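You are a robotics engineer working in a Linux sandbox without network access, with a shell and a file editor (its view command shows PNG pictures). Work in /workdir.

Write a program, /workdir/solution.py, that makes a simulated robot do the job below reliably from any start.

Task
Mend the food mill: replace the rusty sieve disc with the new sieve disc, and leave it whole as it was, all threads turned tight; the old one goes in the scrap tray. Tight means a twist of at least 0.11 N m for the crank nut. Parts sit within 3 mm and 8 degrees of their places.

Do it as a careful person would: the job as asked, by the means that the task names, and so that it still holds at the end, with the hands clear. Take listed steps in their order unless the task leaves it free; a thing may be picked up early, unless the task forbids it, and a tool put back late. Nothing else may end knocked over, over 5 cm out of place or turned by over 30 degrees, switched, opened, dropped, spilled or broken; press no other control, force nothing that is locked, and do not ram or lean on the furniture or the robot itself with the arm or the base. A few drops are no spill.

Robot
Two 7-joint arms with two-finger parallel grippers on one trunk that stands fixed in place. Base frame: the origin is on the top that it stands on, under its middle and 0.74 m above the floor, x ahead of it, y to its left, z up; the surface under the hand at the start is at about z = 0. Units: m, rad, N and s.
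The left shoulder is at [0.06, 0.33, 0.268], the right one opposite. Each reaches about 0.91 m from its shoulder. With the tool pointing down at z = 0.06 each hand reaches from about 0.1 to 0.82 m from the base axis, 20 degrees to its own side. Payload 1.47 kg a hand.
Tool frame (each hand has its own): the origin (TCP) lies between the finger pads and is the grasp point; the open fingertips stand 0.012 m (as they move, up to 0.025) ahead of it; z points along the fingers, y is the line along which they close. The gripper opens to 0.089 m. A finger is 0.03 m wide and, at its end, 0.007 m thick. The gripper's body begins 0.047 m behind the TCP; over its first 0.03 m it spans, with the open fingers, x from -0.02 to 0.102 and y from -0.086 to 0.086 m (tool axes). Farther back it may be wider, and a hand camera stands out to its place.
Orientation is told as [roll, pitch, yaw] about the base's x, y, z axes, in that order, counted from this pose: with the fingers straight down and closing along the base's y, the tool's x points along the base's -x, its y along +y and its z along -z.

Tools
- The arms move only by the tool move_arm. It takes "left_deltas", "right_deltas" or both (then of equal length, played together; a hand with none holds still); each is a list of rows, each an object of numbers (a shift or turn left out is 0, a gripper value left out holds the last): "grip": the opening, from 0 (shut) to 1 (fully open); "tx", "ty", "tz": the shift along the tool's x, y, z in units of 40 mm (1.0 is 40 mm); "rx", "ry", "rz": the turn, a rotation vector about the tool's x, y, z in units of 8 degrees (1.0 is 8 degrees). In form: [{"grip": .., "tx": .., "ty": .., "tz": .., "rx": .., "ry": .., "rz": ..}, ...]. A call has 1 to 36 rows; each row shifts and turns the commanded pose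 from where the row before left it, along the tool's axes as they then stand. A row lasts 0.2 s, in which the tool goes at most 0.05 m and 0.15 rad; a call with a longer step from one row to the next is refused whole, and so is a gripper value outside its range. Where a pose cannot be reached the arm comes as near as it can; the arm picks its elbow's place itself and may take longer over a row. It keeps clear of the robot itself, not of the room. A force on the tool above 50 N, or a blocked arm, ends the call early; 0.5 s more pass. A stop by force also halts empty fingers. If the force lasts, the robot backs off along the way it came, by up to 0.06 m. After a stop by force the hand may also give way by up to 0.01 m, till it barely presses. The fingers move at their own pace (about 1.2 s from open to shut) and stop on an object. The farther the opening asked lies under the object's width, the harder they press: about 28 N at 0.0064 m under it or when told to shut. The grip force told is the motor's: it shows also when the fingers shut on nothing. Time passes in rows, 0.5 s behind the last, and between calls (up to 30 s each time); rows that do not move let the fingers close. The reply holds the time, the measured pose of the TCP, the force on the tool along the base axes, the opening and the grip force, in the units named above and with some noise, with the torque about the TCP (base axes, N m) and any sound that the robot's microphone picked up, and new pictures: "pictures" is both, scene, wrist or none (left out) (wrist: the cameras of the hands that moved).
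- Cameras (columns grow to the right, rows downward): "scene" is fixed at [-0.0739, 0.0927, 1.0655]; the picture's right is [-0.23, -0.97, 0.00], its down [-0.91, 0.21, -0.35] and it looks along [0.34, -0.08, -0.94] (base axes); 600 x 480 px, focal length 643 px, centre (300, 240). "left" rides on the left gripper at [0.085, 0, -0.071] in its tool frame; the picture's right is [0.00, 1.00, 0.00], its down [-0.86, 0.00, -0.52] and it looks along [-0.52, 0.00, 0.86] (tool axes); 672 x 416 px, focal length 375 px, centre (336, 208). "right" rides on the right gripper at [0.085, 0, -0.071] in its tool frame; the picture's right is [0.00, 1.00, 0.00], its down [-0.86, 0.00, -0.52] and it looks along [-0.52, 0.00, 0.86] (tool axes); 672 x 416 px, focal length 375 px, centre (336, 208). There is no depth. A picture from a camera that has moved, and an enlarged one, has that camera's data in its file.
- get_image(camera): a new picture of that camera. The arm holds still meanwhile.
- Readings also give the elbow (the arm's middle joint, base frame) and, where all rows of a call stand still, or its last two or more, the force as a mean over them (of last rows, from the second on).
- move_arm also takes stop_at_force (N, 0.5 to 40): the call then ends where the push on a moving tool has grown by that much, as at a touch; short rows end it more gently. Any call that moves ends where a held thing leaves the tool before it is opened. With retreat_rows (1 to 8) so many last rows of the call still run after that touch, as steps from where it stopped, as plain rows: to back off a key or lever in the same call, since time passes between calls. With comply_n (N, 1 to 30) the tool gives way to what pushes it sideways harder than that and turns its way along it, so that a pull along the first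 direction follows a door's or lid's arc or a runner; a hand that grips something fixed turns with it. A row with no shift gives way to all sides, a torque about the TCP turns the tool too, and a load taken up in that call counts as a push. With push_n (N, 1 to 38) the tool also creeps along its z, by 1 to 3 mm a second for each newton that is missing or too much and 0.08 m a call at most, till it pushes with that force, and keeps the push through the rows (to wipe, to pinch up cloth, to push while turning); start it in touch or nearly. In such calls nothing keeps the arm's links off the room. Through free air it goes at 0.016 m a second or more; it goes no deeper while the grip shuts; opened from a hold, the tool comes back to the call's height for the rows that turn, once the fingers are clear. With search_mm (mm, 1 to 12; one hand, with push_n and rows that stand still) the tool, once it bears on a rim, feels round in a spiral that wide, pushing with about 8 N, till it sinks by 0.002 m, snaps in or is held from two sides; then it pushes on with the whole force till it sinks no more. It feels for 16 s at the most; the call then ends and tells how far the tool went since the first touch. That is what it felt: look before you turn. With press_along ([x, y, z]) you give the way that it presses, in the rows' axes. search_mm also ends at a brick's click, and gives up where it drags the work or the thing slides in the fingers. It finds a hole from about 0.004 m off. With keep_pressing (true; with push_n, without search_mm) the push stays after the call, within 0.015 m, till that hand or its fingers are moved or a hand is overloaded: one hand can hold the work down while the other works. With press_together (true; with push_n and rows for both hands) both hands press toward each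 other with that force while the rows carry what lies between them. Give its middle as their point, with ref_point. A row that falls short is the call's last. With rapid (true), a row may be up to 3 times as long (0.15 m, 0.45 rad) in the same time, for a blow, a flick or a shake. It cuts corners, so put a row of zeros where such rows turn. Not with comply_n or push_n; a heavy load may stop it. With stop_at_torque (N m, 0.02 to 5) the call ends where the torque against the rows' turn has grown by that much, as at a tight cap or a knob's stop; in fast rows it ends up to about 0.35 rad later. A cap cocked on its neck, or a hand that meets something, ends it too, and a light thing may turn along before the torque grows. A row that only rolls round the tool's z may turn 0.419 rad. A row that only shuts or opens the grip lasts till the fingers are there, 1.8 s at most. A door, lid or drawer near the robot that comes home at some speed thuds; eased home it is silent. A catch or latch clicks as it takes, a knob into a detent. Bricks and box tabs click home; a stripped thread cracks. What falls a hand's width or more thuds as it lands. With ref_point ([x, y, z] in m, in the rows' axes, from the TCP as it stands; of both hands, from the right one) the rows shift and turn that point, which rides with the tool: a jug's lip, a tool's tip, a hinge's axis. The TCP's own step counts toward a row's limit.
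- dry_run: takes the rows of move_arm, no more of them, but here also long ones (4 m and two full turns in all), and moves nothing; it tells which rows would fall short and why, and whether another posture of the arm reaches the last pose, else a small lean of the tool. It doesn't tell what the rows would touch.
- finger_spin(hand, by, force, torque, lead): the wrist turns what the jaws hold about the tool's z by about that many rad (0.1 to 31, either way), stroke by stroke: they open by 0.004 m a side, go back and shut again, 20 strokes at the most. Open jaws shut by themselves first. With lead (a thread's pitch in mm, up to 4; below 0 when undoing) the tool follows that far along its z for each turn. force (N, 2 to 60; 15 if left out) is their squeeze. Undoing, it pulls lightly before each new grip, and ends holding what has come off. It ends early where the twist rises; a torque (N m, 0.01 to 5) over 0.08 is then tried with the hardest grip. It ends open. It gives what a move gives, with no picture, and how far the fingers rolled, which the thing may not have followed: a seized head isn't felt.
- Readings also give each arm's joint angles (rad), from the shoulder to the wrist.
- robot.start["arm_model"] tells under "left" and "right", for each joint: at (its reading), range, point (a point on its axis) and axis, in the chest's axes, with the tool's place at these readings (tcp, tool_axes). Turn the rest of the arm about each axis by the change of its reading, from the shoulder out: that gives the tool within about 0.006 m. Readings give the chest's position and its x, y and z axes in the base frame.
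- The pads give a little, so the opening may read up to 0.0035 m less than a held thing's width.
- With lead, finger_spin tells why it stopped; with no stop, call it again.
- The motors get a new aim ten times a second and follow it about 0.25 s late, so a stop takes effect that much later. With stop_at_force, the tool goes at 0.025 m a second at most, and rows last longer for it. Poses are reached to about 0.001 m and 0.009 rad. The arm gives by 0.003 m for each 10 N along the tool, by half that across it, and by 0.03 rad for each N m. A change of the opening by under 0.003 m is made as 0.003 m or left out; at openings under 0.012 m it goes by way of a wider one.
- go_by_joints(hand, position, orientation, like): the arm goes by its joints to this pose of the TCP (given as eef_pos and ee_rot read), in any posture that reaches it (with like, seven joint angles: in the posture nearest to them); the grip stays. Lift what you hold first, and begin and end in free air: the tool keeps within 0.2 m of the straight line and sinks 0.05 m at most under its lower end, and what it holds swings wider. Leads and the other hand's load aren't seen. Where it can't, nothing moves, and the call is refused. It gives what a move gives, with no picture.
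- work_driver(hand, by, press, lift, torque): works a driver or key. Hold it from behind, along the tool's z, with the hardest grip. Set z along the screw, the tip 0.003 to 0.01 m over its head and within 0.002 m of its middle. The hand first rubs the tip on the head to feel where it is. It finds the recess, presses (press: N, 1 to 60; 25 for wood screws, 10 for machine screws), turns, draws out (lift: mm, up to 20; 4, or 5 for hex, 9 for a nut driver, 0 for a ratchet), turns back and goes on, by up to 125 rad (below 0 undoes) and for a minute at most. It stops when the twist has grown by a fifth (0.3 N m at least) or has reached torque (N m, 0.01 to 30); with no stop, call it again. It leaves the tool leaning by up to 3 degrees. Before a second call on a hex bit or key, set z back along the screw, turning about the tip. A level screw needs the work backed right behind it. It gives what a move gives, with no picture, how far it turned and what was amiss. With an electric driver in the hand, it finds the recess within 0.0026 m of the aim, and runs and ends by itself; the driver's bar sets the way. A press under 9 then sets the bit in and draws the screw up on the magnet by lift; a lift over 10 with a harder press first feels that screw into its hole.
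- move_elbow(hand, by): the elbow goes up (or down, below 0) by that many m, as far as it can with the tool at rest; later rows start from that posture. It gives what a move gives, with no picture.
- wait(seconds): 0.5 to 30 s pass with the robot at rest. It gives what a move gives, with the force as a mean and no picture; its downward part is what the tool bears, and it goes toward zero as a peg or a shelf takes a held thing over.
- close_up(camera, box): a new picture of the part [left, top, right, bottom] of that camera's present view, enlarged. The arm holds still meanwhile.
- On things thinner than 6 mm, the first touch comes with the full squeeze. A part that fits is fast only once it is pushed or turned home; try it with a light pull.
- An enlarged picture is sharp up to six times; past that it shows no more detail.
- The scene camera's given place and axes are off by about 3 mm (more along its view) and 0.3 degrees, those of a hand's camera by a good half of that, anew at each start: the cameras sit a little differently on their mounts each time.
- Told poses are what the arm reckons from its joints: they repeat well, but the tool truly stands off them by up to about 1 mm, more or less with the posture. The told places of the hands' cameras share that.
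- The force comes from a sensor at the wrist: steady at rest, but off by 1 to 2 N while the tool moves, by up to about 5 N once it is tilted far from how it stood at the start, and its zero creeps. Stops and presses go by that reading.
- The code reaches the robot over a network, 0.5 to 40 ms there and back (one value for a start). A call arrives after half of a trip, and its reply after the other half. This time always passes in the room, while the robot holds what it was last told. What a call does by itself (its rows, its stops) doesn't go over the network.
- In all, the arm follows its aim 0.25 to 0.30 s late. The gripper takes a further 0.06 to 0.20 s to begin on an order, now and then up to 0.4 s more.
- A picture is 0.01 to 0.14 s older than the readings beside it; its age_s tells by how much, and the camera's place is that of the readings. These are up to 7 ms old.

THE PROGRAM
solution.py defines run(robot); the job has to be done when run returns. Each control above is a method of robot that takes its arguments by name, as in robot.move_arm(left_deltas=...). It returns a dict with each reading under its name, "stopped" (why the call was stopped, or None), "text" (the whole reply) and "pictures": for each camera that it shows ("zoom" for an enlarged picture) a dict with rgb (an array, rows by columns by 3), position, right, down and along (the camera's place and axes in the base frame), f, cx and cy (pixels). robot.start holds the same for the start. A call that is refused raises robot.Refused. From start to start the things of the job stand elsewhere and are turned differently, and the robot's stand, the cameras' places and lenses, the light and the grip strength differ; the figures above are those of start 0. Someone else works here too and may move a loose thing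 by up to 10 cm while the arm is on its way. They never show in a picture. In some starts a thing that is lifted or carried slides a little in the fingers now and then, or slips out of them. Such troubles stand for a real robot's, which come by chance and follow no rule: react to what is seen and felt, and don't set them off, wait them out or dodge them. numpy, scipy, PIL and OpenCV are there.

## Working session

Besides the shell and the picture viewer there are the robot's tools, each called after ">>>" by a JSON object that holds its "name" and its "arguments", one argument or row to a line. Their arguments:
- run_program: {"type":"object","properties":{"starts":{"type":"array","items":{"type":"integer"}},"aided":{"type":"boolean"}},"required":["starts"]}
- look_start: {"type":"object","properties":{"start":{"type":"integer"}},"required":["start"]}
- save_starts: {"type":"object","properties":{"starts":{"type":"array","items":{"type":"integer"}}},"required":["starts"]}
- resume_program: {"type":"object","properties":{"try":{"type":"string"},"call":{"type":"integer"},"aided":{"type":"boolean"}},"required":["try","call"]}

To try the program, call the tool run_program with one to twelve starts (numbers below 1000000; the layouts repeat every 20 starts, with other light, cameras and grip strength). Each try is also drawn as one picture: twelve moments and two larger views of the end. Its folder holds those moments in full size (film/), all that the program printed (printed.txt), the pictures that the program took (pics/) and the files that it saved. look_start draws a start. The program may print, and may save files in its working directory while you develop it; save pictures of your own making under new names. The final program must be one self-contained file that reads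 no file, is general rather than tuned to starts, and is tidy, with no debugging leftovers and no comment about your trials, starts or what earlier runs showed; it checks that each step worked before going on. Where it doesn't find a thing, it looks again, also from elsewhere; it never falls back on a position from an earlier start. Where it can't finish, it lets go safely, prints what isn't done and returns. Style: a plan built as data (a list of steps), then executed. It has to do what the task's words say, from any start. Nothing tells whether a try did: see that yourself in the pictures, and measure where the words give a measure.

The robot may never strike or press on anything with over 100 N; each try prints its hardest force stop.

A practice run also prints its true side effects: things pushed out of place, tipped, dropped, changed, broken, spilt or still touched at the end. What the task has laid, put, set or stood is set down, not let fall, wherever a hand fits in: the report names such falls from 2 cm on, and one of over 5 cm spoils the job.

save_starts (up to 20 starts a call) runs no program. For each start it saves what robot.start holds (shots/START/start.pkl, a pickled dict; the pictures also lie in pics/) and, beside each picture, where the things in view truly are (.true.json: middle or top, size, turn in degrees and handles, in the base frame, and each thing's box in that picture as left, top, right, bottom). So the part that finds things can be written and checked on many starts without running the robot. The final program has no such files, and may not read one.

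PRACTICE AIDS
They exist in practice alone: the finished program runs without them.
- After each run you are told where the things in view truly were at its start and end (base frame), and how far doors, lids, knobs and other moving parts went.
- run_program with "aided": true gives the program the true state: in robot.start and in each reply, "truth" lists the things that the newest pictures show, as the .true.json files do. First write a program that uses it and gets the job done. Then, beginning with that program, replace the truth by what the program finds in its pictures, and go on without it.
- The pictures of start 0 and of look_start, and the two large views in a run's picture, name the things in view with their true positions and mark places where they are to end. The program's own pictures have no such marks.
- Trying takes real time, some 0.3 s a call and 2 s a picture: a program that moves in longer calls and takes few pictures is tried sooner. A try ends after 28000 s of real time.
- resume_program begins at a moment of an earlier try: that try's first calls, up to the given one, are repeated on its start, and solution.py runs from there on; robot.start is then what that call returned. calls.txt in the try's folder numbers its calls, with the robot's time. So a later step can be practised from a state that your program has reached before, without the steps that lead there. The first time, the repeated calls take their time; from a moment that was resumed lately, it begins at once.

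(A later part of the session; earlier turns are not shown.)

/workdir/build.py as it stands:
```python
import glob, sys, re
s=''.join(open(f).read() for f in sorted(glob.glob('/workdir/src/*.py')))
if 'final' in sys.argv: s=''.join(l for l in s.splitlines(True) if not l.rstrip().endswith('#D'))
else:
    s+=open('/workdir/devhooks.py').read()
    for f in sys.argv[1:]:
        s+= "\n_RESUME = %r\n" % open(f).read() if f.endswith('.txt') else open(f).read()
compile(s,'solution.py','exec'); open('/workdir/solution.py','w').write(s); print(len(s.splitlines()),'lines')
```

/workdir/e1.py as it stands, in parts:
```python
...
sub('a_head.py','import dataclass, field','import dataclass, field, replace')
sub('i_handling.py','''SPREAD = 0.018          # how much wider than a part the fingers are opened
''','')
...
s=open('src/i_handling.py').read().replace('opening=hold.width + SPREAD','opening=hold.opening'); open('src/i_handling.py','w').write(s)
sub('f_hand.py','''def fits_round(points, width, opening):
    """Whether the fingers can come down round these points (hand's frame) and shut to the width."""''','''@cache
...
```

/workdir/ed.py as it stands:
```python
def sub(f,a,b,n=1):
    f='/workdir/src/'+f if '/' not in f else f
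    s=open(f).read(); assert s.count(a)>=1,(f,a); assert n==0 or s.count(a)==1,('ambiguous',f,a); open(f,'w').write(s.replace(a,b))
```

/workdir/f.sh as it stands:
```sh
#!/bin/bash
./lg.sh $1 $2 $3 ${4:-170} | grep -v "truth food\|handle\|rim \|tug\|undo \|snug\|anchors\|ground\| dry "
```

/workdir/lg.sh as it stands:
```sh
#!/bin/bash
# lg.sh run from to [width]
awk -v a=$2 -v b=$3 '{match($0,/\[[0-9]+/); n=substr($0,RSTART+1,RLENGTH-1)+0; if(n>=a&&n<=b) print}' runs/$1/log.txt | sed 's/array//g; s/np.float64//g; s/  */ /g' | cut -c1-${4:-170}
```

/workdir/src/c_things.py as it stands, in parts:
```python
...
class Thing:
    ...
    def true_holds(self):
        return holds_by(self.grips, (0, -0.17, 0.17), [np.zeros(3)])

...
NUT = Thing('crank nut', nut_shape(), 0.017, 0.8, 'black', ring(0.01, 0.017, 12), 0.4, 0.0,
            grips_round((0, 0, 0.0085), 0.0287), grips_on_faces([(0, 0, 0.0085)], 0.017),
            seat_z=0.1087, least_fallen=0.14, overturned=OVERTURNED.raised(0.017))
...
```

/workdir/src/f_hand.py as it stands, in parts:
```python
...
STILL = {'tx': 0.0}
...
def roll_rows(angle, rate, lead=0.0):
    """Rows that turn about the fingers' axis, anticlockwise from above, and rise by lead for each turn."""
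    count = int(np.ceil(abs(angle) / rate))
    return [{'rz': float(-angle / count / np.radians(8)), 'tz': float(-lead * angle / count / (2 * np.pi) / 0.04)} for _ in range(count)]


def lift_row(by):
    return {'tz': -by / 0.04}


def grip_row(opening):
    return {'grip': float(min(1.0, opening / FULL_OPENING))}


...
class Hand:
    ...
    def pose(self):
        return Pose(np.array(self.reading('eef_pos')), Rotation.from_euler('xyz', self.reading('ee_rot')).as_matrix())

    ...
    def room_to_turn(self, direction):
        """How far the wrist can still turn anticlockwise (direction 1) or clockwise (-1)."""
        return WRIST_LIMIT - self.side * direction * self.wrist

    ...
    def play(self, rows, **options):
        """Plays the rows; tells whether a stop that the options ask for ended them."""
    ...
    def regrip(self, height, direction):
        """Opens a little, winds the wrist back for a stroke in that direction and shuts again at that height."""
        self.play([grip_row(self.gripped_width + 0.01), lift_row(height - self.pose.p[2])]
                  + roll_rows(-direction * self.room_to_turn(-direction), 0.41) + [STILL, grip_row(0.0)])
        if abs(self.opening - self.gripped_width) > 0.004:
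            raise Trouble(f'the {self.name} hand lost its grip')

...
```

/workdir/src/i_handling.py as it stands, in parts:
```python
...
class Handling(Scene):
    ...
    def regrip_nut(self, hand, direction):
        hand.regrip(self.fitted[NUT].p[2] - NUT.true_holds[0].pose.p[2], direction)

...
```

```bash
cd /workdir; python3 yaws.py 047; ./f.sh 047_start219 95 431 190 | grep -v "chosen\|spot\|none " | cut -c1-190 | head -120
```

```text
47_start201 paddle: +0 +5 +1 crank: +5 -1 | bowl (-1, array([-3., -2.,  0.]))
47_start203 paddle: +1 +3 +3 crank: +3 +2 | bowl (1, array([3., 1., 0.]))
47_start206 paddle: +1 +4 +4 crank: +4 +2 | bowl (-1, array([-1., -4.,  0.]))
47_start209 paddle: +1 +1 -2 crank: +1 -3 | bowl (-1, array([-2., -3.,  0.]))
47_start212 paddle: +0 +1 -4 crank: +1 -4 | bowl (-3, array([ 6., -1.,  0.]))
47_start213 paddle: +2 +4 +0 crank: +4 -2 | bowl (0, array([2., 1., 0.]))
47_start214 paddle: +1 +3 -1 crank: +3 -2 | bowl (-2, array([-3., -4.,  0.]))
47_start215 paddle: -10 +7 +4 crank: +7 +2 | bowl (-1, array([-1., -3.,  0.]))
47_start216 paddle: +1 +3 +2 crank: +3 +0 | bowl (1, array([-2., -1.,  0.]))
47_start217 paddle: +1 +3 +0 crank: +2 -2 | bowl (-1, array([ 2., -1.,  0.]))
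47_start218 paddle: -1 +2 +0 crank: +2 -2 | bowl (-1, array([ 1., -1.,  0.]))
47_start219 paddle: +1 +2 -14 crank: +2 -17 | bowl (-2, array([-1., -5.,  0.]))
 [96 199s] standing crank nut [(0.52, ([ 0.33 , -0.461, 0. ]), 1.0), (0.55, ([ 0.33 , -0.461, 0. ]), 1.0), (0.22, ([ 0.355, -0.381, 0. ]), 0.25)]
 [96 199s] truth crank nut err mm [-0.9 0.3 -0.5] yaw 0.0 -34.0 tilt 0.0 0 at [0.331, -0.461, 0.009]
 [96 199s] ===== lift the crank off and lay it aside
 [100 206s] near crank 0.8338 [190.8 -97.8 97.4] -101.2246 [-0.2 14.9 0. ] 1
 [100 206s] truth crank err mm [ 0. -0. -0.5] yaw -101.2 -101.0 tilt 14.9 16 at [0.184, -0.132, 0.106]
 [104 212s] near crank 0.8075 [190.7 -97.8 97.5] -101.1607 [-0.5 15.1 0. ] 1
 [104 212s] truth crank err mm [ 0. -0.1 -0.6] yaw -101.2 -101.0 tilt 15.1 16 at [0.184, -0.132, 0.106]
 [106 215s] STOP move_arm stopped in row 8 (right hand): the held thing left the tool; the commanded pose is now the measured one
 [106 215s] PRINT lift the crank off and lay it aside: the crank slipped out of the fingers
 [115 231s] near paddle 0.6453 [190.1 -98.2 36. ] -98.5471 [ 0. 0. -0.] 1
 [115 231s] fallen crank 0.62x315@(0.230,-0.124,0.055)/165 -0.12x288@(0.226,-0.124,0.038)/8 -0.30x327@(0.190,-0.098,0.093)/2
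 [115 231s] truth crank err mm [-0.8 -0.5 0.9] yaw -32.2 -165.0 tilt 164.9 165 at [0.197, -0.131, 0.045]
 [128 268s] mount left [ 0.1 0.4 -2.6] [ 0.0899 -0.0221 -0. ] [0.86, 0.88, 0.94, 0.87]
 [141 314s] near paddle 0.7004 [190.3 -97.7 36. ] -98.8278 [0. 0. 0.] 1
 [141 314s] truth paddle err mm [ 0. -0.6 0. ] yaw -98.8 -98.0 tilt 0.0 1 at [0.189, -0.106, 0.07]
 [149 331s] held paddle 0.672 [ -0.3 0.6 -63.2] [ 0.4609 0.5715 -0. ] -0.0894 | 0.6743 [ -0.2 0.6 -63.4] [ 0.4666 0.6526 -0. ] -0.051
 [149 331s] truth paddle err mm [-0.6 -0.9 0.3] yaw 165.9 167.0 tilt 0.5 0 at [0.442, -0.488, 0.122]
 [152 338s] contact True 0.0026 0.2788
 [162 356s] fallen paddle 0.61x514@(0.450,-0.489,0.001)/0 0.00x0@(0.190,-0.098,0.036)/0
 [162 356s] truth paddle err mm [-0.9 -0.8 0.8] yaw 148.3 149.0 tilt 0.1 0 at [0.443, -0.484, 0.034]
 [168 374s] fallen crank 0.01x302@(0.230,-0.125,0.054)/164 -0.00x309@(0.191,-0.099,0.111)/161 -0.26x326@(0.191,-0.100,0.093)/3
 [175 386s] fallen crank 0.28x74@(0.409,-0.517,0.020)/169 0.22x71@(0.405,-0.514,0.028)/173 0.19x85@(0.417,-0.517,0.019)/163
 [181 400s] fallen crank 0.28x115@(0.437,-0.118,0.017)/79 -0.01x40@(0.438,-0.128,0.018)/78 -0.23x24@(0.456,-0.124,0.021)/103
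 [187 414s] fallen crank 0.70x322@(0.409,-0.515,0.022)/169 0.39x280@(0.411,-0.515,0.010)/16 -0.30x12@(0.189,-0.099,0.094)/0
 [194 430s] fallen crank 0.74x301@(0.409,-0.517,0.019)/166 -0.30x0@(0.190,-0.099,0.094)/0 0.00x0@(0.190,-0.099,0.112)/165
 [194 430s] truth crank err mm [-0.4 -0.9 0.5] yaw -139.3 80.0 tilt 165.8 164 at [0.417, -0.482, 0.01]
 [210 474s] held crank 0.6711 [-30.1 -0.4 -76.4] [ 1.2 -107.8 -0. ] -0.3054 | 0.6855 [-29.8 -0.4 -77.6] [ 0.8 -107.7 -0. ] -359.5465
 [210 474s] truth crank err mm [-0.5 -1. -0.3] yaw -9.1 -9.0 tilt 46.4 45 at [0.227, -0.539, 0.136]
 [213 482s] contact False -0.0138 45.6237
 [213 482s] PRINT lift the crank off and lay it aside: the crank did not come to stand
 [222 504s] held crank 0.3034 [-29.3 0.5 -76.5] [ 1.2 -107.8 -0. ] -1.5161 | 0.6618 [-15.1 -0.3 -83. ] [ 1. -93.8 -0. ] -0.0581
 [222 504s] truth crank err mm [-0.6 -0.8 -0.2] yaw -90.0 -90.0 tilt 31.7 30 at [0.59, -0.351, 0.142]
 [225 513s] contact True -0.0126 32.0771
 [246 554s] fallen crank 0.87x320@(0.590,-0.324,0.001)/1 0.62x304@(0.590,-0.323,0.016)/166 -0.30x0@(0.190,-0.099,0.094)/0
 [246 554s] truth crank err mm [-0.8 -0.9 1.1] yaw -97.4 -97.0 tilt 1.3 0 at [0.587, -0.354, 0.017]
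 [246 554s] ===== lift the crank off and lay it aside
 [246 554s] ===== lift the paddle out and lay it aside
 [246 554s] ===== put the rusty disc in the scrap tray
 [259 585s] near rusty sieve disc 0.4806 [189.2 -98.5 32. ] -103.6143 [0. 0. 0.] 1
 [259 585s] truth rusty sieve disc err mm [-1.8 -0.5 0. ] yaw -103.6 -104.0 tilt 0.0 0 at [0.191, -0.098, 0.042]
 [272 609s] held rusty sieve disc 0.7222 [ -1.5 -1. -39.9] [-0.2761 -0.1428 -0. ] -0.0001 | 0.722 [ -1.5 -1. -39.9] [-0.2949 -0.1592 0. ] -0.0001
 [272 609s] truth rusty sieve disc err mm [-1.3 -0.4 -0.1] yaw -63.7 -58.0 tilt 0.1 0 at [0.339, 0.068, 0.044]
 [278 622s] held rusty sieve disc 0.5703 [ -1.4 -1.1 -40. ] [-0.1268 -0.0671 -0. ] -0.0 | 0.5745 [ -0.5 -1.3 -40.7] [-0.2329 -0.0809 -0. ] 0.0001
 [278 622s] truth rusty sieve disc err mm [-1.4 0.6 0.1] yaw -63.7 -58.0 tilt 0.2 0 at [0.248, 0.244, 0.044]
 [278 622s] standing scrap tray [(0.79, ([0.249, 0.223, 0. ]), 1.0)]
 [278 622s] truth scrap tray err mm [-1.3 2.7 0. ] yaw 0.1 -90.0 tilt 0.0 0 at [0.25, 0.22, 0.01]
 [281 626s] contact True -0.0003 0.1859
 [284 630s] standing rusty sieve disc [(0.65, ([0.249, 0.223, 0.004]), 0.975)]
 [284 630s] truth rusty sieve disc err mm [-1.3 -0.4 0. ] yaw -80.3 -75.0 tilt 0.0 0 at [0.25, 0.223, 0.014]
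 [284 630s] ===== put the new disc in
 [296 651s] standing new sieve disc [(0.86, ([ 0.369, -0.336, 0. ]), 1.0)]
 [296 651s] truth new sieve disc err mm [-1. -0.5 0. ] yaw 0.0 -23.0 tilt 0.0 0 at [0.37, -0.336, 0.01]
 [300 657s] near new sieve disc 0.8062 [ 369.1 -336.3 0. ] 0.0 [0. 0. 0.] 1
 [300 657s] truth new sieve disc err mm [-0.9 -0.3 0. ] yaw 0.0 -23.0 tilt 0.0 0 at [0.37, -0.336, 0.01]
 [304 664s] held new sieve disc 0.831 [ -1.3 -0.6 -32.9] [-0.1612 -0.0898 -0. ] 0.0005 | 0.8334 [ -1.2 -0.6 -33. ] [-0.2199 -0.0738 -0. ] 0.0006
 [304 664s] truth new sieve disc err mm [-0.4 -0.1 -0.1] yaw 62.3 39.0 tilt 0.0 0 at [0.188, -0.099, 0.158]
 [306 668s] enter [ 0.191 -0.0993 0.1562] [ 0.191 -0.099 0.0649]
 [308 674s] down -0.0008 [0.2, 0.5, -0.1]
 [311 677s] near new sieve disc 0.7863 [189.9 -99.8 31.1] 62.3636 [-0.4259 -0.3214 0. ] 1
 [311 677s] truth new sieve disc err mm [-0.1 -0.8 -0.9] yaw 62.4 39.0 tilt 0.5 0 at [0.19, -0.099, 0.042]
 [311 677s] ===== put the paddle back
 [316 686s] standing paddle [(0.61, ([ 0.452, -0.484, 0. ]), 1.0)]
 [316 686s] truth paddle err mm [-1. -1. 0.] yaw 146.5 145.0 tilt 0.0 0 at [0.446, -0.478, 0.034]
 [320 692s] near paddle 0.7467 [ 452.4 -484.2 0. ] 143.9918 [ 0. 0. -0.] 1
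 [320 692s] truth paddle err mm [-0.9 -1.1 0. ] yaw 144.0 145.0 tilt 0.0 0 at [0.446, -0.478, 0.034]
 [324 700s] held paddle 0.7219 [ -0.7 -0.7 -64.8] [ 0.4872 -0.0944 0. ] -0.2907 | 0.721 [ -0.7 -0.6 -64.8] [ 0.4444 -0.0132 0. ] -0.0708
 [324 700s] truth paddle err mm [ 0.2 -1.1 0. ] yaw -104.4 -104.0 tilt 0.4 0 at [0.187, -0.107, 0.179]
 [325 704s] enter [ 0.1911 -0.0983 0.17 ] [ 0.1908 -0.0985 0.1008]
 [328 711s] down -0.0007 [0.2, 0.4, 0.7]
 [331 714s] near paddle 0.5864 [189.4 -98.8 35.3] -104.2 [ 0.2335 0.0242 -0. ] 1
 [331 714s] truth paddle err mm [ 0.3 -1.5 -0.7] yaw -104.2 -103.0 tilt 0.2 0 at [0.187, -0.106, 0.07]
 [331 714s] ===== put the crank back
 [339 729s] standing crank [(0.83, ([ 0.591, -0.323, 0. ]), 1.0)]
 [339 729s] truth crank err mm [-0.5 -0.9 -0.2] yaw -97.4 -97.0 tilt 0.0 0 at [0.587, -0.354, 0.017]
 [342 734s] near crank 0.8621 [ 590.5 -323. 0. ] -97.3343 [0. 0. 0.] 1
 [342 734s] truth crank err mm [-0.5 -0.5 -0.2] yaw -97.3 -97.0 tilt 0.0 0 at [0.587, -0.354, 0.017]
 [349 747s] held crank 0.7736 [ -1.1 -0.4 -27.4] [-0.086 0.5774 -0. ] 0.1365 | 0.7771 [ -1.3 -0.4 -27.1] [-0.0834 0.5582 -0. ] 0.1112
 [349 747s] truth crank err mm [ 0. -0.3 -0.6] yaw -104.4 -104.0 tilt 0.6 0 at [0.181, -0.129, 0.165]
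 [349 747s] near paddle 0.597 [189.4 -98.8 36. ] -103.8938 [0. 0. 0.] 1
 [349 747s] truth paddle err mm [ 0.3 -1.6 0. ] yaw -103.9 -103.0 tilt 0.0 0 at [0.187, -0.106, 0.07]
 [356 758s] enter [ 0.1895 -0.0997 0.1352] [ 0.1895 -0.0997 0.1214]
 [358 761s] down 0.0003 [0.4, 0.1, 0.6]
 [362 766s] near crank 0.7389 [189.5 -99.2 95. ] -101.9506 [-2. 8.5 0. ] 1
 [362 766s] truth crank err mm [-0.1 -1.4 -1.1] yaw -102.0 -102.0 tilt 8.7 10 at [0.183, -0.131, 0.108]
 [362 766s] ===== start the crank nut on its thread
 [367 776s] standing crank nut [(0.64, ([ 0.33 , -0.461, 0. ]), 1.0)]
 [367 776s] truth crank nut err mm [-1.1 -0.1 -0.5] yaw 42.8 -34.0 tilt 0.0 0 at [0.331, -0.461, 0.009]
 [370 780s] near crank nut 0.6137 [ 330.1 -461.1 0. ] 42.7776 [0. 0. 0.] 1
 [370 780s] truth crank nut err mm [-0.9 -0.1 -0.5] yaw 42.8 -34.0 tilt 0.0 0 at [0.331, -0.461, 0.009]
 [375 792s] held crank nut 0.7389 [ -1.7 -0.4 -27.7] [-0.2515 0.2854 -0. ] 0.0012 | 0.7452 [ -2.5 -0.4 -27. ] [-0.6232 -0.5047 -0. ] 0.0014
 [375 792s] held crank nut 0.37 [ 0.8 -0.4 -10.7] [170.7 -55.6 -0. ] -226.6918 | 0.4125 [-7.3 -0.4 -7.9] [-65.8 139.9 0. ] -133.0465
 [375 792s] held crank nut 0.37 [ 0.8 -0.4 -10.7] [170.7 -55.6 -0. ] -226.6918 | 0.5067 [11.6 -0.6 -8.7] [ 40.4 -83. 0. ] -135.0481
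 [375 792s] truth crank nut err mm [-0.8 -0.7 -0.5] yaw -132.6 146.0 tilt 0.6 0 at [0.191, -0.099, 0.157]
 [378 797s] nut on post [ 0.189 -0.0994 0.116 ] [0.3, -0.1, 0.9]
 [380 806s] first stroke [ 0.1898 -0.0995 0.1147] [0.5, -0.4, 3.8] 1.995
 [387 814s] ===== turn the crank nut tight
 [389 823s] do 4.853 0.0 False [ 0.1896 -0.0994 0.1408] 0.0 0.029 2.089
 [391 832s] do 4.855 0.0 False [ 0.1891 -0.0997 0.1397] -0.02 0.0281 2.1
 [393 840s] do 4.848 0.0 False [ 0.1891 -0.0998 0.1394] -0.01 0.0281 2.103
 [395 849s] do 4.851 0.0 False [ 0.1893 -0.0995 0.1381] 0.01 0.029 2.108
 [397 857s] do 4.867 0.0 False [ 0.1893 -0.0992 0.1373] -0.01 0.03 2.108
 [399 863s] do 3.016 1.748 True [ 0.1895 -0.0999 0.1367] -0.02 0.0297 -1.672
 [409 886s] do 0.0 5.231 False [ 0.1895 -0.1003 0.1339] 0.0 0.0297 1.953
 [411 897s] do 0.0 4.771 True [ 0.19 -0.1004 0.1375] -0.11 0.0297 -0.361
 [422 910s] ===== check that the mill is whole
 [427 918s] near crank nut 0.5674 [ 189.5 -100.8 108.6] -104.9076 [-0.1837 -0.4798 -0. ] 1
 [427 918s] truth crank nut err mm [-0.5 -0.8 0.1] yaw -104.9 144.0 tilt 0.5 0 at [0.19, -0.1, 0.117]
 [427 918s] near crank 0.5496 [ 189.2 -102.4 93.1] -121.7936 [ 0.6174 0.9266 -0. ] 2
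 [427 918s] truth crank err mm [-0.8 -1.4 -1.7] yaw -121.8 -122.0 tilt 1.1 1 at [0.173, -0.128, 0.111]
 [427 918s] near paddle 0.6 [ 189.7 -101.4 35.7] 0.1691 [ 0.2433 0.3476 -0. ] 2
 [427 918s] truth paddle err mm [-0.7 -1.3 -0.3] yaw 0.2 -119.0 tilt 0.4 0 at [0.186, -0.108, 0.07]
 [427 918s] near new sieve disc 0.7522 [ 189.6 -101. 31.3] 61.4027 [-0.3157 0.5611 0. ] 1
 [427 918s] truth new sieve disc err mm [-0.4 0. -0.7] yaw 61.4 38.0 tilt 0.6 0 at [0.19, -0.101, 0.042]
 [427 918s] ===== take the hands clear
 [431 934s] PRINT The mill is mended.
 [431 934s] end
```

```bash
cd /workdir && ./f.sh 047_start209 222 275 190 | grep -v "chosen\|spot\|none "; echo; ./f.sh 047_start206 215 262 190 | grep -v "chosen\|spot\|none "
```

```text
 [228 419s] standing paddle [(0.71, ([ 0.39, -0.27, 0. ]), 1.0)]
 [228 419s] truth paddle err mm [ 1.2 -0.8 0. ] yaw -91.0 -90.0 tilt 0.0 0 at [0.389, -0.278, 0.034]
 [231 423s] near paddle 0.7254 [ 390.2 -270.4 0. ] -90.8877 [0. 0. 0.] 1
 [231 423s] truth paddle err mm [ 1.2 -1.4 0. ] yaw -90.9 -90.0 tilt 0.0 0 at [0.389, -0.278, 0.034]
 [239 436s] held paddle 0.7405 [ -0.8 0.6 -64.5] [ 0.2833 0.2463 -0. ] -0.3333 | 0.7377 [ -0.7 0.6 -64.6] [0.2808 0.1903 0. ] -0.275
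 [239 436s] truth paddle err mm [ 1. -0.7 0.3] yaw -90.6 -90.0 tilt 0.4 0 at [0.31, -0.079, 0.181]
 [240 440s] enter [ 0.311 -0.0694 0.1693] [ 0.3114 -0.0692 0.1005]
 [243 446s] down 0.0109 [0.2, 0.0, -1.2]
 [243 446s] PRINT put the paddle back: the paddle sticks on the post
 [253 463s] held paddle 0.7068 [ -1.6 0.4 -64.3] [ 1.5 -0.6 0. ] -0.6995 | 0.7094 [ -1.8 0.5 -63.8] [ 1.2 -0.5 -0. ] -0.765
 [253 463s] truth paddle err mm [ 1.6 -1.6 -0.6] yaw -94.8 -94.0 tilt 1.7 1 at [0.389, -0.278, 0.123]
 [256 471s] contact True 0.001 0.2052
 [259 474s] standing paddle [(0.7, ([ 0.39, -0.27, 0. ]), 1.0)]
 [259 474s] truth paddle err mm [ 1.3 -1.3 0. ] yaw -77.2 -77.0 tilt 0.0 0 at [0.391, -0.277, 0.034]
 [259 474s] ===== put the paddle back
 [269 489s] standing paddle [(0.09, ([ 0.398, -0.259, 0. ]), 1.0), (0.18, ([ 0.472, -0.192, 0. ]), 1.0), (0.73, ([ 0.363, -0.189, 0. ]), 0.0), (0.13, ([ 0.313, -0.176, 0. ]), 1.0), (0.09, ([

 [215 396s] enter [ 0.3375 -0.0971 0.1553] [ 0.3379 -0.0966 0.0643]
 [217 403s] down 0.0001 [-0.1, 0.4, -0.6]
 [220 406s] near new sieve disc 0.7763 [334.4 -97.2 32. ] 27.2803 [-0.1018 0.3372 -0. ] 1
 [220 406s] truth new sieve disc err mm [ 1.4 -0.2 -0. ] yaw 27.3 -62.0 tilt 0.4 0 at [0.333, -0.097, 0.042]
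 [220 406s] ===== put the paddle back
 [225 415s] standing paddle [(0.75, ([ 0.27, -0.52, 0. ]), 1.0)]
 [225 415s] truth paddle err mm [-0.7 -0.8 0. ] yaw -178.2 -177.0 tilt 0.0 0 at [0.262, -0.52, 0.034]
 [228 419s] near paddle 0.7357 [ 270.3 -520.4 0. ] -178.2835 [ 0. 0. -0.] 1
 [228 419s] truth paddle err mm [-0.7 -0.9 0. ] yaw -178.3 -177.0 tilt 0.0 0 at [0.262, -0.52, 0.034]
 [232 427s] held paddle 0.3937 [ -1.6 0. -63.1] [0.0348 0.2762 0. ] 4.9566 | 0.6682 [ 1.6 0. -67. ] [-0.3 -1. -0. ] 4.6806
 [232 427s] truth paddle err mm [ 0.7 -1.3 0.7] yaw -84.4 -84.0 tilt 1.2 0 at [0.335, -0.106, 0.175]
 [235 433s] enter [ 0.3352 -0.0975 0.1719] [ 0.335 -0.0972 0.103 ]
 [238 439s] down 0.0128 [-1.2, 0.5, 1.0]
 [238 439s] PRINT put the paddle back: the paddle sticks on the post
 [244 452s] held paddle 0.5679 [ -0.9 -0.1 -67.3] [-0.6 -1.8 0. ] -0.8444 | 0.7375 [ 0.5 0.1 -70.6] [-0.0526 -0.3812 0. ] 0.0327
 [244 452s] truth paddle err mm [ 1.4 -1.7 1.5] yaw 164.3 165.0 tilt 1.0 1 at [0.331, -0.297, 0.117]
 [247 460s] contact True 0.003 0.2795
 [250 463s] standing paddle [(0.71, ([ 0.34, -0.3 , 0. ]), 1.0)]
 [250 463s] truth paddle err mm [-0.7 -1.5 0. ] yaw 164.0 165.0 tilt 0.0 0 at [0.332, -0.296, 0.034]
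 [250 463s] ===== put the paddle back
 [255 468s] standing paddle [(0.75, ([ 0.34, -0.3 , 0. ]), 1.0)]
 [255 468s] truth paddle err mm [-0.6 -1.3 0. ] yaw 164.3 165.0 tilt 0.0 0 at [0.332, -0.296, 0.034]
 [258 472s] near paddle 0.7382 [ 340.2 -299.6 0. ] 164.3905 [ 0. 0. -0.] 1
 [258 472s] truth paddle err mm [-0.5 -1.3 0. ] yaw 164.4 165.0 tilt 0.0 0 at [0.332, -0.296, 0.034]
 [262 480s] held paddle 0.6688 [ 0.1 -0.2 -64.6] [-0.0281 0.2527 0. ] 3.9469 | 0.6663 [ 0.4 0.3 -65.5] [0.5597 0.8186 0. ] 4.7464
 [262 480s] truth paddle err mm [0.4 0.1 0.1] yaw -84.9 -84.0 tilt 0.4 0 at [0.334, -0.106, 0.181]
```

```bash
cd /workdir && ./lg.sh 047_start219 378 424 150 | grep -v "rim\|handle\|truth"; sed -n 399,412p runs/047_start219/calls.txt | cut -c1-260; for s in 201 203 206 209 212 213 214 215 216 217 218; do echo $s $(grep " do " runs/047_start$s/log.txt | sed 's/.*\] do //; s/\[/ /; s/\]/ /' | awk '{printf "%s/%s:%s ", $3, $2, $6}'); done
```

```text
 [378 797s] nut on post [ 0.189 -0.0994 0.116 ] [0.3, -0.1, 0.9]
 [380 806s] first stroke [ 0.1898 -0.0995 0.1147] [0.5, -0.4, 3.8] 1.995
 [381 807s] tug 0.1424 [0.2, 0.5, 0.6] 0.4
 [382 808s] tug 0.1425 [2.6, 0.2, -1.9] 0.4
 [383 810s] tug 0.1425 [-0.6, 0.6, -5.9] 0.4
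 [387 814s] ===== turn the crank nut tight
 [389 823s] do 4.853 0.0 False [ 0.1896 -0.0994 0.1408] 0.0 0.029 2.089
 [391 832s] do 4.855 0.0 False [ 0.1891 -0.0997 0.1397] -0.02 0.0281 2.1
 [393 840s] do 4.848 0.0 False [ 0.1891 -0.0998 0.1394] -0.01 0.0281 2.103
 [395 849s] do 4.851 0.0 False [ 0.1893 -0.0995 0.1381] 0.01 0.029 2.108
 [397 857s] do 4.867 0.0 False [ 0.1893 -0.0992 0.1373] -0.01 0.03 2.108
 [399 863s] do 3.016 1.748 True [ 0.1895 -0.0999 0.1367] -0.02 0.0297 -1.672
 [400 864s] snug 0.02 0.0297 [-0.3, -1.3, 2.7] [ 0.1895 -0.0999 0.1367] -37.414
 [401 865s] snug 0.03 0.03 [-0.3, -1.4, 2.9] [ 0.1895 -0.0999 0.1367] -39.8777
 [402 866s] snug 0.03 0.03 [-1.1, -1.2, 3.2] [ 0.1895 -0.0999 0.1367] -42.3986
 [403 868s] snug 0.02 0.03 [-1.0, -1.0, 2.7] [ 0.1895 -0.0999 0.1367] -44.977
 [404 869s] snug 0.03 0.03 [-0.7, -1.1, 2.9] [ 0.1895 -0.0999 0.1367] -47.4979
 [405 870s] snug 0.02 0.03 [-0.5, -1.7, 2.9] [ 0.1894 -0.1 0.1367] -50.191
 [406 871s] snug 0.03 0.03 [-0.8, -1.3, 3.3] [ 0.1894 -0.1 0.1367] -52.7118
 [409 886s] do 0.0 5.231 False [ 0.1895 -0.1003 0.1339] 0.0 0.0297 1.953
 [411 897s] do 0.0 4.771 True [ 0.19 -0.1004 0.1375] -0.11 0.0297 -0.361
 [412 898s] snug 0.1 0.0297 [-0.4, -2.2, 2.7] [ 0.1899 -0.1004 0.1374] -124.2744
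 [413 899s] snug 0.12 0.0297 [-0.1, -1.8, 2.9] [ 0.19 -0.1004 0.1374] -126.6807
 [414 900s] snug 0.14 0.0297 [0.1, -1.1, 2.9] [ 0.1901 -0.1004 0.1374] -129.0872
 [415 902s] snug 0.13 0.029 [0.2, -0.3, 3.1] [ 0.1903 -0.1001 0.1374] -131.7801
 [416 903s] snug 0.11 0.029 [0.6, 0.3, 2.8] [ 0.1899 -0.1005 0.1374] -134.1864
 [417 904s] snug 0.05 0.0287 [0.1, -0.8, 3.2] [ 0.1902 -0.1001 0.1373] -136.9942
 [418 905s] snug -0.03 0.0284 [-0.7, -1.2, 3.7] [ 0.1899 -0.1005 0.1373] -139.6298
 [419 906s] snug 0.11 0.0281 [-0.3, -0.2, 3.4] [ 0.19 -0.1003 0.1372] -141.6925
 [420 907s] snug 0.16 0.0281 [-0.4, -0.5, 3.7] [ 0.1901 -0.1003 0.1372] -144.3854
 [421 908s] snug 0.17 0.0281 [0.2, -0.5, 4.0] [ 0.1901 -0.1003 0.1372] -146.7918
 [422 910s] ===== check that the mill is whole
399 862.8 s move_arm
400 864.1 s move_arm
401 865.3 s move_arm
402 866.4 s move_arm
403 867.6 s move_arm
404 868.7 s move_arm
405 869.9 s move_arm
406 871.0 s move_arm
407 874.4 s move_arm
408 882.9 s move_arm
409 885.5 s move_arm
410 890.3 s move_arm
411 896.7 s move_arm
412 898.0 s move_arm
201 False/0.0:0.1412 False/0.0:0.1395 False/0.0:0.1401 False/0.0:0.1372 False/0.0:0.1371 False/2.021:0.1363 True/4.881:0.1361
203 False/0.0:0.1407 False/0.0:0.1394 False/0.0:0.1382 False/0.0:0.1373 False/0.0:0.1355 False/2.357:0.1354 True/4.893:0.1363
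206 False/0.0:0.1401 False/0.0:0.1392 False/0.0:0.1394 False/0.0:0.1385 False/1.175:0.1364 False/5.188:0.137 True/5.174:0.1378
209 False/0.0:0.1416 False/0.0:0.1394 False/0.0:0.1391 False/0.0:0.1374 False/1.71:0.136 False/5.237:0.1374 True/5.245:0.1366
212 False/0.0:0.1407 False/0.0:0.1386 False/0.0:0.1386 False/0.0:0.1363 False/1.979:0.1362 True/5.395:0.1351
213 False/0.0:0.1415 False/0.0:0.1402 False/0.0:0.1393 False/0.0:0.1387 False/0.0:0.1369 False/2.602:0.136 True/5.116:0.1368
214 False/0.0:0.1417 False/0.0:0.1399 False/0.0:0.1388 False/0.0:0.1381 False/1.172:0.1371 False/5.05:0.1368 True/5.036:0.1379
215 False/0.0:0.1393 False/0.0:0.1402 False/0.0:0.1395 False/0.0:0.1383 False/2.712:0.1368 True/5.362:0.1369
216 False/0.0:0.1394 False/0.0:0.1404 False/0.0:0.1391 False/0.0:0.1382 False/1.357:0.1367 False/5.139:0.1375 True/5.128:0.1383
217 False/0.0:0.1409 False/0.0:0.1405 False/0.0:0.1387 False/0.0:0.1386 False/0.0:0.1372 False/2.121:0.1359 True/4.809:0.1365
218 False/0.0:0.1415 False/0.0:0.14 False/0.0:0.1391 False/0.0:0.1379 False/1.287:0.1375 True/5.35:0.1358
```

```bash
cd /workdir && cat > e3.py <<'EOF'
from ed import sub
sub('f_hand.py', '''        self.play([grip_row(self.gripped_width + 0.01), lift_row(height - self.pose.p[2])]
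                  + roll_rows(-direction * self.room_to_turn(-direction), 0.41) + [STILL, grip_row(0.0)])
''', '''        self.play([grip_row(self.gripped_width + 0.01)] + roll_rows(-direction * self.room_to_turn(-direction), 0.41) + [STILL] * 2)
        self.play([lift_row(height - self.pose.p[2]), STILL, grip_row(0.0)])
''')
sub('i_handling.py', "hand.regrip(self.fitted[NUT].p[2] - NUT.true_holds[0].pose.p[2], direction)", "hand.regrip(self.fitted[NUT].p[2] - NUT.true_holds[0].pose.p[2] + 0.0006, direction)")
EOF
python3 e3.py; grep -n "def sub" -A8 ed.py; python3 build.py xloop.py
```

```text
1:def sub(f,a,b,n=1):
2-    f='/workdir/src/'+f if '/' not in f else f
3-    s=open(f).read(); assert s.count(a)>=1,(f,a); assert n==0 or s.count(a)==1,('ambiguous',f,a); open(f,'w').write(s.replace(a,b))
2337 lines
```

>>> {"name": "run_program", "arguments": {
  "starts": [28,34,32,37,36,39],
  "aided": true
}}

```text
start 28: the program ran to its end; ended at 1644 s after 743 calls; force stops 0; side effects: none; picture: runs/048_start28/film.png
truly, at the start (base frame, m): food mill bowl middle [0.379, -0.145, 0.059], turned -75.0 degrees; sieve disc middle [0.209, -0.45, 0.01], turned -15.0 degrees; mill paddle middle [0.386, -0.206, 0.07], turned -75.0 degrees; mill crank middle [0.393, -0.228, 0.11], turned -75.0 degrees; crank nut middle [0.384, -0.197, 0.117], turned -75.0 degrees; rusty sieve disc middle [0.384, -0.197, 0.042], turned -75.0 degrees; scrap tray inside top [0.3, 0.12, 0.004], turned -90.0 degrees; scrap tray middle [0.3, 0.12, 0.01], turned -90.0 degrees
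truly, at the end (base frame, m): food mill bowl middle [0.377, -0.149, 0.059], turned -70.0 degrees; sieve disc middle [0.209, -0.45, 0.01], turned -15.0 degrees; mill paddle middle [0.379, -0.223, 0.067], turned -95.0 degrees; mill crank middle [0.351, -0.541, 0.017], turned -27.0 degrees; crank nut middle [0.33, -0.39, 0.009], turned 172.0 degrees; rusty sieve disc middle [0.387, -0.2, 0.042], turned -70.0 degrees; scrap tray inside top [0.3, 0.12, 0.004], turned -90.0 degrees
[110] drop 0 crank nut: the crank nut slipped out of the fingers
[204] drop 0 crank nut: the crank nut slipped out of the fingers
[218] drop 0 crank nut: the hand met something on its way to the crank nut
[252] CYCLE OK crank nut
[308] SOUND thud
[309] drop 1 crank nut: the crank nut slipped out of the fingers
[377] CYCLE OK crank nut
[419] drop 2 crank nut: the crank nut slipped out of the fingers
[534] CYCLE OK crank nut
[569] drop 3 crank: the crank slipped out of the fingers
[601] CYCLE OK crank
[617] drop 4 crank: the crank slipped out of the fingers
[657] CYCLE OK crank
[671] drop 5 paddle: the paddle slipped out of the fingers
[714] CYCLE OK paddle
[729] drop 6 paddle: the paddle slipped out of the fingers
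[743] drop 6 paddle: there is no way to take the rusty sieve disc
[743] drop 6 paddle: there is no way to take the rusty sieve disc
[743] drop 6 paddle: there is no way to take the rusty sieve disc
[743] drop 6 paddle: there is no way to take the rusty sieve disc
[743] drop 6 paddle: there is no way to take the rusty sieve disc
[743] drop 6 paddle: there is no way to take the rusty sieve disc
[743] drop 6 paddle: there is no way to take the rusty sieve disc
[743] drop 6 paddle: there is no way to take the rusty sieve disc
[743] Not done: drop 6 paddle; drop 7 paddle; drop 8 rusty sieve disc; drop 9 rusty sieve disc; drop 10 rusty sieve disc

start 34: the program ran to its end; ended at 3373 s after 1455 calls; force stops 0; side effects: none; picture: runs/048_start34/film.png
truly, at the start (base frame, m): food mill bowl middle [0.251, -0.002, 0.059], turned -91.0 degrees; sieve disc middle [0.272, -0.299, 0.01], turned -34.0 degrees; mill paddle middle [0.24, -0.062, 0.07], turned -91.0 degrees; mill crank middle [0.24, -0.085, 0.11], turned -91.0 degrees; crank nut middle [0.241, -0.053, 0.117], turned -91.0 degrees; rusty sieve disc middle [0.241, -0.053, 0.042], turned -91.0 degrees; leaflet middle [0.569, -0.094, 0.133], turned -78.0 degrees; scrap tray middle [0.3, 0.27, 0.01], turned -90.0 degrees
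truly, at the end (base frame, m): food mill bowl middle [0.228, 0.017, 0.059], turned -89.0 degrees; sieve disc middle [0.272, -0.299, 0.01], turned -34.0 degrees; mill paddle middle [0.221, -0.043, 0.07], turned -88.0 degrees; mill crank middle [0.223, -0.068, 0.107], turned -88.0 degrees; crank nut middle [0.202, -0.055, 0.049], turned -30.0 degrees; rusty sieve disc middle [0.221, -0.035, 0.042], turned -89.0 degrees; scrap tray inside top [0.3, 0.27, 0.004], turned -90.0 degrees
[113] SOUND thud
[114] drop 0 crank nut: the crank nut slipped out of the fingers
[248] CYCLE OK crank nut
[318] SOUND thud
[319] drop 1 crank nut: the crank nut slipped out of the fingers
[541] CYCLE OK crank nut
[618] SOUND thud
[619] drop 2 crank nut: the crank nut slipped out of the fingers
[706] drop 2 crank nut: the left hand met something on its way
[806] drop 2 crank nut: the crank nut is not to be seen
[907] drop 2 crank nut: the crank nut is not to be seen
[1057] drop 2 crank nut: the left hand met something on its way
[1172] drop 2 crank nut: the crank nut is not to be seen
[1257] drop 2 crank nut: the crank nut is not to be seen
[1372] drop 2 crank nut: the crank nut is not to be seen
[1449] drop 2 crank nut: the crank nut is not to be seen
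[1451] Not done: drop 2 crank nut; drop 3 crank; drop 4 crank; drop 5 paddle; drop 6 paddle; drop 7 paddle; drop 8 rusty sieve disc; drop 9 rusty sieve disc; drop 10 rusty sieve disc

start 32: the program ran to its end; ended at 1807 s after 836 calls; force stops 0; side effects: none; picture: runs/048_start32/film.png
truly, at the start (base frame, m): food mill bowl middle [0.407, 0.007, 0.059], turned -90.0 degrees; sieve disc middle [0.116, -0.158, 0.01], turned -53.0 degrees; mill paddle middle [0.399, -0.053, 0.07], turned -90.0 degrees; mill crank middle [0.399, -0.077, 0.11], turned -90.0 degrees; crank nut middle [0.399, -0.044, 0.117], turned -90.0 degrees; rusty sieve disc middle [0.399, -0.044, 0.042], turned -90.0 degrees; scrap tray inside top [0.3, 0.27, 0.004], turned -90.0 degrees; scrap tray middle [0.3, 0.27, 0.01], turned -90.0 degrees; leaflet middle [0.649, 0.078, 0.133], turned -97.0 degrees
truly, at the end (base frame, m): food mill bowl middle [0.405, 0.0, 0.059], turned -91.0 degrees; sieve disc middle [0.116, -0.158, 0.01], turned -53.0 degrees; mill paddle middle [0.427, -0.045, 0.069], turned 117.0 degrees; mill crank middle [0.536, -0.439, 0.017], turned 126.0 degrees; crank nut middle [0.201, -0.059, 0.009], turned 127.0 degrees; rusty sieve disc middle [0.395, -0.051, 0.042], turned -91.0 degrees; scrap tray inside top [0.3, 0.27, 0.004], turned -90.0 degrees
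[109] SOUND thud
[110] drop 0 crank nut: the crank nut slipped out of the fingers
[245] CYCLE OK crank nut
[304] drop 1 crank nut: the crank nut slipped out of the fingers
[344] CYCLE OK crank nut
[358] SOUND thud
[359] drop 2 crank nut: the crank nut slipped out of the fingers
[471] CYCLE OK crank nut
[508] drop 3 crank: the crank slipped out of the fingers
[551] CYCLE OK crank
[568] drop 4 crank: the crank slipped out of the fingers
[707] CYCLE OK crank
[723] drop 5 paddle: the paddle slipped out of the fingers
[748] CYCLE OK paddle
[763] drop 6 paddle: the paddle slipped out of the fingers
[805] CYCLE OK paddle
[822] drop 7 paddle: the paddle slipped out of the fingers
[836] drop 7 paddle: there is no way to take the rusty sieve disc
[836] drop 7 paddle: there is no way to take the rusty sieve disc
[836] drop 7 paddle: there is no way to take the rusty sieve disc
[836] drop 7 paddle: there is no way to take the rusty sieve disc
[836] drop 7 paddle: there is no way to take the rusty sieve disc
[836] drop 7 paddle: there is no way to take the rusty sieve disc
[836] drop 7 paddle: there is no way to take the rusty sieve disc
[836] drop 7 paddle: there is no way to take the rusty sieve disc
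[836] Not done: drop 7 paddle; drop 8 rusty sieve disc; drop 9 rusty sieve disc; drop 10 rusty sieve disc

start 37: the program ran to its end; ended at 3150 s after 1508 calls; force stops 0; side effects: none; picture: runs/048_start37/film.png
truly, at the start (base frame, m): food mill bowl middle [0.205, -0.037, 0.059], turned -84.0 degrees; mill paddle middle [0.202, -0.097, 0.07], turned -84.0 degrees; mill crank middle [0.205, -0.121, 0.11], turned -84.0 degrees; crank nut middle [0.202, -0.089, 0.117], turned -84.0 degrees; rusty sieve disc middle [0.202, -0.089, 0.042], turned -84.0 degrees; scrap tray inside top [0.25, 0.22, 0.004], turned -90.0 degrees; leaflet middle [0.549, 0.059, 0.133], turned -98.0 degrees; scrap tray middle [0.25, 0.22, 0.01], turned -90.0 degrees
truly, at the end (base frame, m): food mill bowl middle [0.202, -0.068, 0.059], turned -86.0 degrees; sieve disc middle [0.202, -0.295, 0.01], turned -111.0 degrees; mill paddle middle [0.375, 0.406, 0.034], turned 57.0 degrees; mill crank middle [0.502, -0.482, 0.017], turned 0.0 degrees; crank nut middle [0.452, -0.371, 0.009], turned 158.0 degrees; rusty sieve disc middle [0.401, -0.241, 0.01], turned 57.0 degrees; scrap tray inside top [0.25, 0.22, 0.004], turned -90.0 degrees
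[119] drop 0 crank nut: the crank nut slipped out of the fingers
[242] drop 0 crank nut: the hand met something on its way to the crank nut
[326] drop 0 crank nut: the hand met something on its way to the crank nut
[372] CYCLE OK crank nut
[439] drop 1 crank nut: the crank nut slipped out of the fingers
[471] SOUND thud
[471] drop 1 crank nut: the crank slipped out of the fingers
[585] CYCLE OK crank nut
[646] drop 2 crank nut: the crank nut slipped out of the fingers
[655] CYCLE OK crank nut
[695] drop 3 crank: the crank slipped out of the fingers
[788] drop 3 crank: the crank slipped out of the fingers
[839] drop 3 crank: the crank slipped out of the fingers
[899] SOUND thud
[899] drop 3 crank: the crank slipped out of the fingers
[964] CYCLE OK crank
[983] drop 4 crank: the crank slipped out of the fingers
[1062] CYCLE OK crank
[1074] drop 5 paddle: the paddle slipped out of the fingers
[1111] CYCLE OK paddle
[1126] drop 6 paddle: the paddle slipped out of the fingers
[1180] CYCLE OK paddle
[1199] drop 7 paddle: the paddle slipped out of the fingers
[1211] drop 7 paddle: the right hand fell short of [ 0.208 -0.134  0.158]
[1248] CYCLE OK paddle
[1266] drop 8 rusty sieve disc: the left hand fell short of [ 0.18  -0.133  0.215]
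[1301] drop 8 rusty sieve disc: go_by_joints was refused: it found no way there; nothing moved
[1331] drop 8 rusty sieve disc: go_by_joints was refused: it found no way there; nothing moved
[1336] drop 8 rusty sieve disc: the rusty sieve disc slipped out of the fingers
[1373] drop 8 rusty sieve disc: go_by_joints was refused: it found no way there; nothing moved
[1404] drop 8 rusty sieve disc: the left hand fell short of [ 0.18  -0.133  0.208]
[1435] drop 8 rusty sieve disc: the left hand fell short of [ 0.18  -0.133  0.208]
[1462] drop 8 rusty sieve disc: the left hand fell short of [ 0.18  -0.133  0.207]
[1489] drop 8 rusty sieve disc: the left hand fell short of [ 0.18  -0.133  0.207]
[1505] Not done: drop 8 rusty sieve disc; drop 9 rusty sieve disc; drop 10 rusty sieve disc

start 36: the program ran to its end; ended at 3265 s after 1486 calls; force stops 0; side effects: none; picture: runs/048_start36/film.png
truly, at the start (base frame, m): food mill bowl middle [0.39, -0.142, 0.059], turned -94.0 degrees; sieve disc middle [0.292, -0.42, 0.01], turned -130.0 degrees; mill paddle middle [0.377, -0.201, 0.07], turned -94.0 degrees; mill crank middle [0.376, -0.225, 0.11], turned -94.0 degrees; crank nut middle [0.378, -0.192, 0.117], turned -94.0 degrees; rusty sieve disc middle [0.378, -0.192, 0.042], turned -94.0 degrees; leaflet middle [0.621, -0.137, 0.133], turned -92.0 degrees; scrap tray middle [0.25, 0.17, 0.01], turned -90.0 degrees
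truly, at the end (base frame, m): food mill bowl middle [0.456, -0.112, 0.059], turned -93.0 degrees; sieve disc middle [0.292, -0.42, 0.01], turned -130.0 degrees; mill paddle middle [0.227, -0.048, 0.034], turned 20.0 degrees; mill crank middle [0.268, -0.582, 0.017], turned -177.0 degrees; crank nut middle [0.172, -0.58, 0.009], turned -71.0 degrees; rusty sieve disc middle [0.45, 0.27, 0.01], turned -115.0 degrees; scrap tray middle [0.25, 0.17, 0.01], turned -90.0 degrees; leaflet middle [0.649, -0.135, 0.133], turned -91.0 degrees
[110] drop 0 crank nut: the crank nut slipped out of the fingers
[213] CYCLE OK crank nut
[278] SOUND thud
[279] drop 1 crank nut: the crank nut slipped out of the fingers
[495] CYCLE OK crank nut
[513] drop 2 crank nut: the paddle sticks on the post
[555] drop 2 crank nut: the crank slipped out of the fingers
[574] drop 2 crank nut: the crank slipped out of the fingers
[623] drop 2 crank nut: the crank nut slipped out of the fingers
[699] drop 2 crank nut: the hand met something on its way to the crank nut
[727] drop 2 crank nut: the hand met something on its way to the crank nut
[889] CYCLE OK crank nut
[922] drop 3 crank: the crank slipped out of the fingers
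[957] drop 3 crank: the right hand fell short of [ 0.504 -0.55   0.098]
[966] CYCLE OK crank
[980] drop 4 crank: the crank slipped out of the fingers
[1047] CYCLE OK crank
[1061] drop 5 paddle: the paddle slipped out of the fingers
[1122] CYCLE OK paddle
[1139] drop 6 paddle: the paddle slipped out of the fingers
[1213] CYCLE OK paddle
[1228] drop 7 paddle: the paddle slipped out of the fingers
[1267] CYCLE OK paddle
[1285] drop 8 rusty sieve disc: the rusty sieve disc slipped out of the fingers
[1322] CYCLE OK rusty sieve disc
[1335] drop 9 rusty sieve disc: the rusty sieve disc slipped out of the fingers
[1356] drop 9 rusty sieve disc: the hand met something on its way to the rusty sieve disc
[1381] drop 9 rusty sieve disc: the rusty sieve disc slipped out of the fingers
[1425] CYCLE OK rusty sieve disc
[1445] drop 10 rusty sieve disc: the rusty sieve disc slipped out of the fingers
[1486] CYCLE OK rusty sieve disc
[1486] The mill is mended.

start 39: the program ran to its end; ended at 2783 s after 1260 calls; force stops 0; side effects: none; picture: runs/048_start39/film.png
truly, at the start (base frame, m): food mill bowl middle [0.212, -0.048, 0.059], turned -103.0 degrees; sieve disc middle [0.37, -0.336, 0.01], turned -23.0 degrees; mill paddle middle [0.189, -0.105, 0.07], turned -103.0 degrees; mill crank middle [0.185, -0.128, 0.11], turned -103.0 degrees; crank nut middle [0.192, -0.096, 0.117], turned -103.0 degrees; rusty sieve disc middle [0.192, -0.096, 0.042], turned -103.0 degrees; scrap tray inside top [0.25, 0.22, 0.004], turned -90.0 degrees; leaflet middle [0.535, -0.015, 0.133], turned -88.0 degrees
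truly, at the end (base frame, m): food mill bowl middle [0.21, -0.051, 0.059], turned -103.0 degrees; sieve disc middle [0.37, -0.336, 0.01], turned -23.0 degrees; mill paddle middle [0.189, -0.108, 0.07], turned -93.0 degrees; mill crank middle [0.244, -0.038, 0.075], turned 47.0 degrees; crank nut middle [0.21, -0.56, 0.009], turned 101.0 degrees; rusty sieve disc middle [0.191, -0.099, 0.042], turned -103.0 degrees; scrap tray inside top [0.25, 0.22, 0.004], turned -90.0 degrees
[118] drop 0 crank nut: the crank nut slipped out of the fingers
[249] CYCLE OK crank nut
[300] drop 1 crank nut: the crank nut is not where it was expected
[343] SOUND thud
[344] drop 1 crank nut: the crank nut slipped out of the fingers
[450] CYCLE OK crank nut
[513] SOUND thud
[514] drop 2 crank nut: the crank nut slipped out of the fingers
[621] CYCLE OK crank nut
[658] drop 3 crank: the crank slipped out of the fingers
[737] drop 3 crank: the crank is not to be seen
[804] drop 3 crank: the crank is not to be seen
[881] drop 3 crank: the crank is not to be seen
[955] drop 3 crank: the crank is not to be seen
[1032] drop 3 crank: the crank is not to be seen
[1100] drop 3 crank: the crank is not to be seen
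[1175] drop 3 crank: the crank is not to be seen
[1258] drop 3 crank: the crank is not to be seen
[1260] Not done: drop 3 crank; drop 4 crank; drop 5 paddle; drop 6 paddle; drop 7 paddle; drop 8 rusty sieve disc; drop 9 rusty sieve disc; drop 10 rusty sieve disc
```

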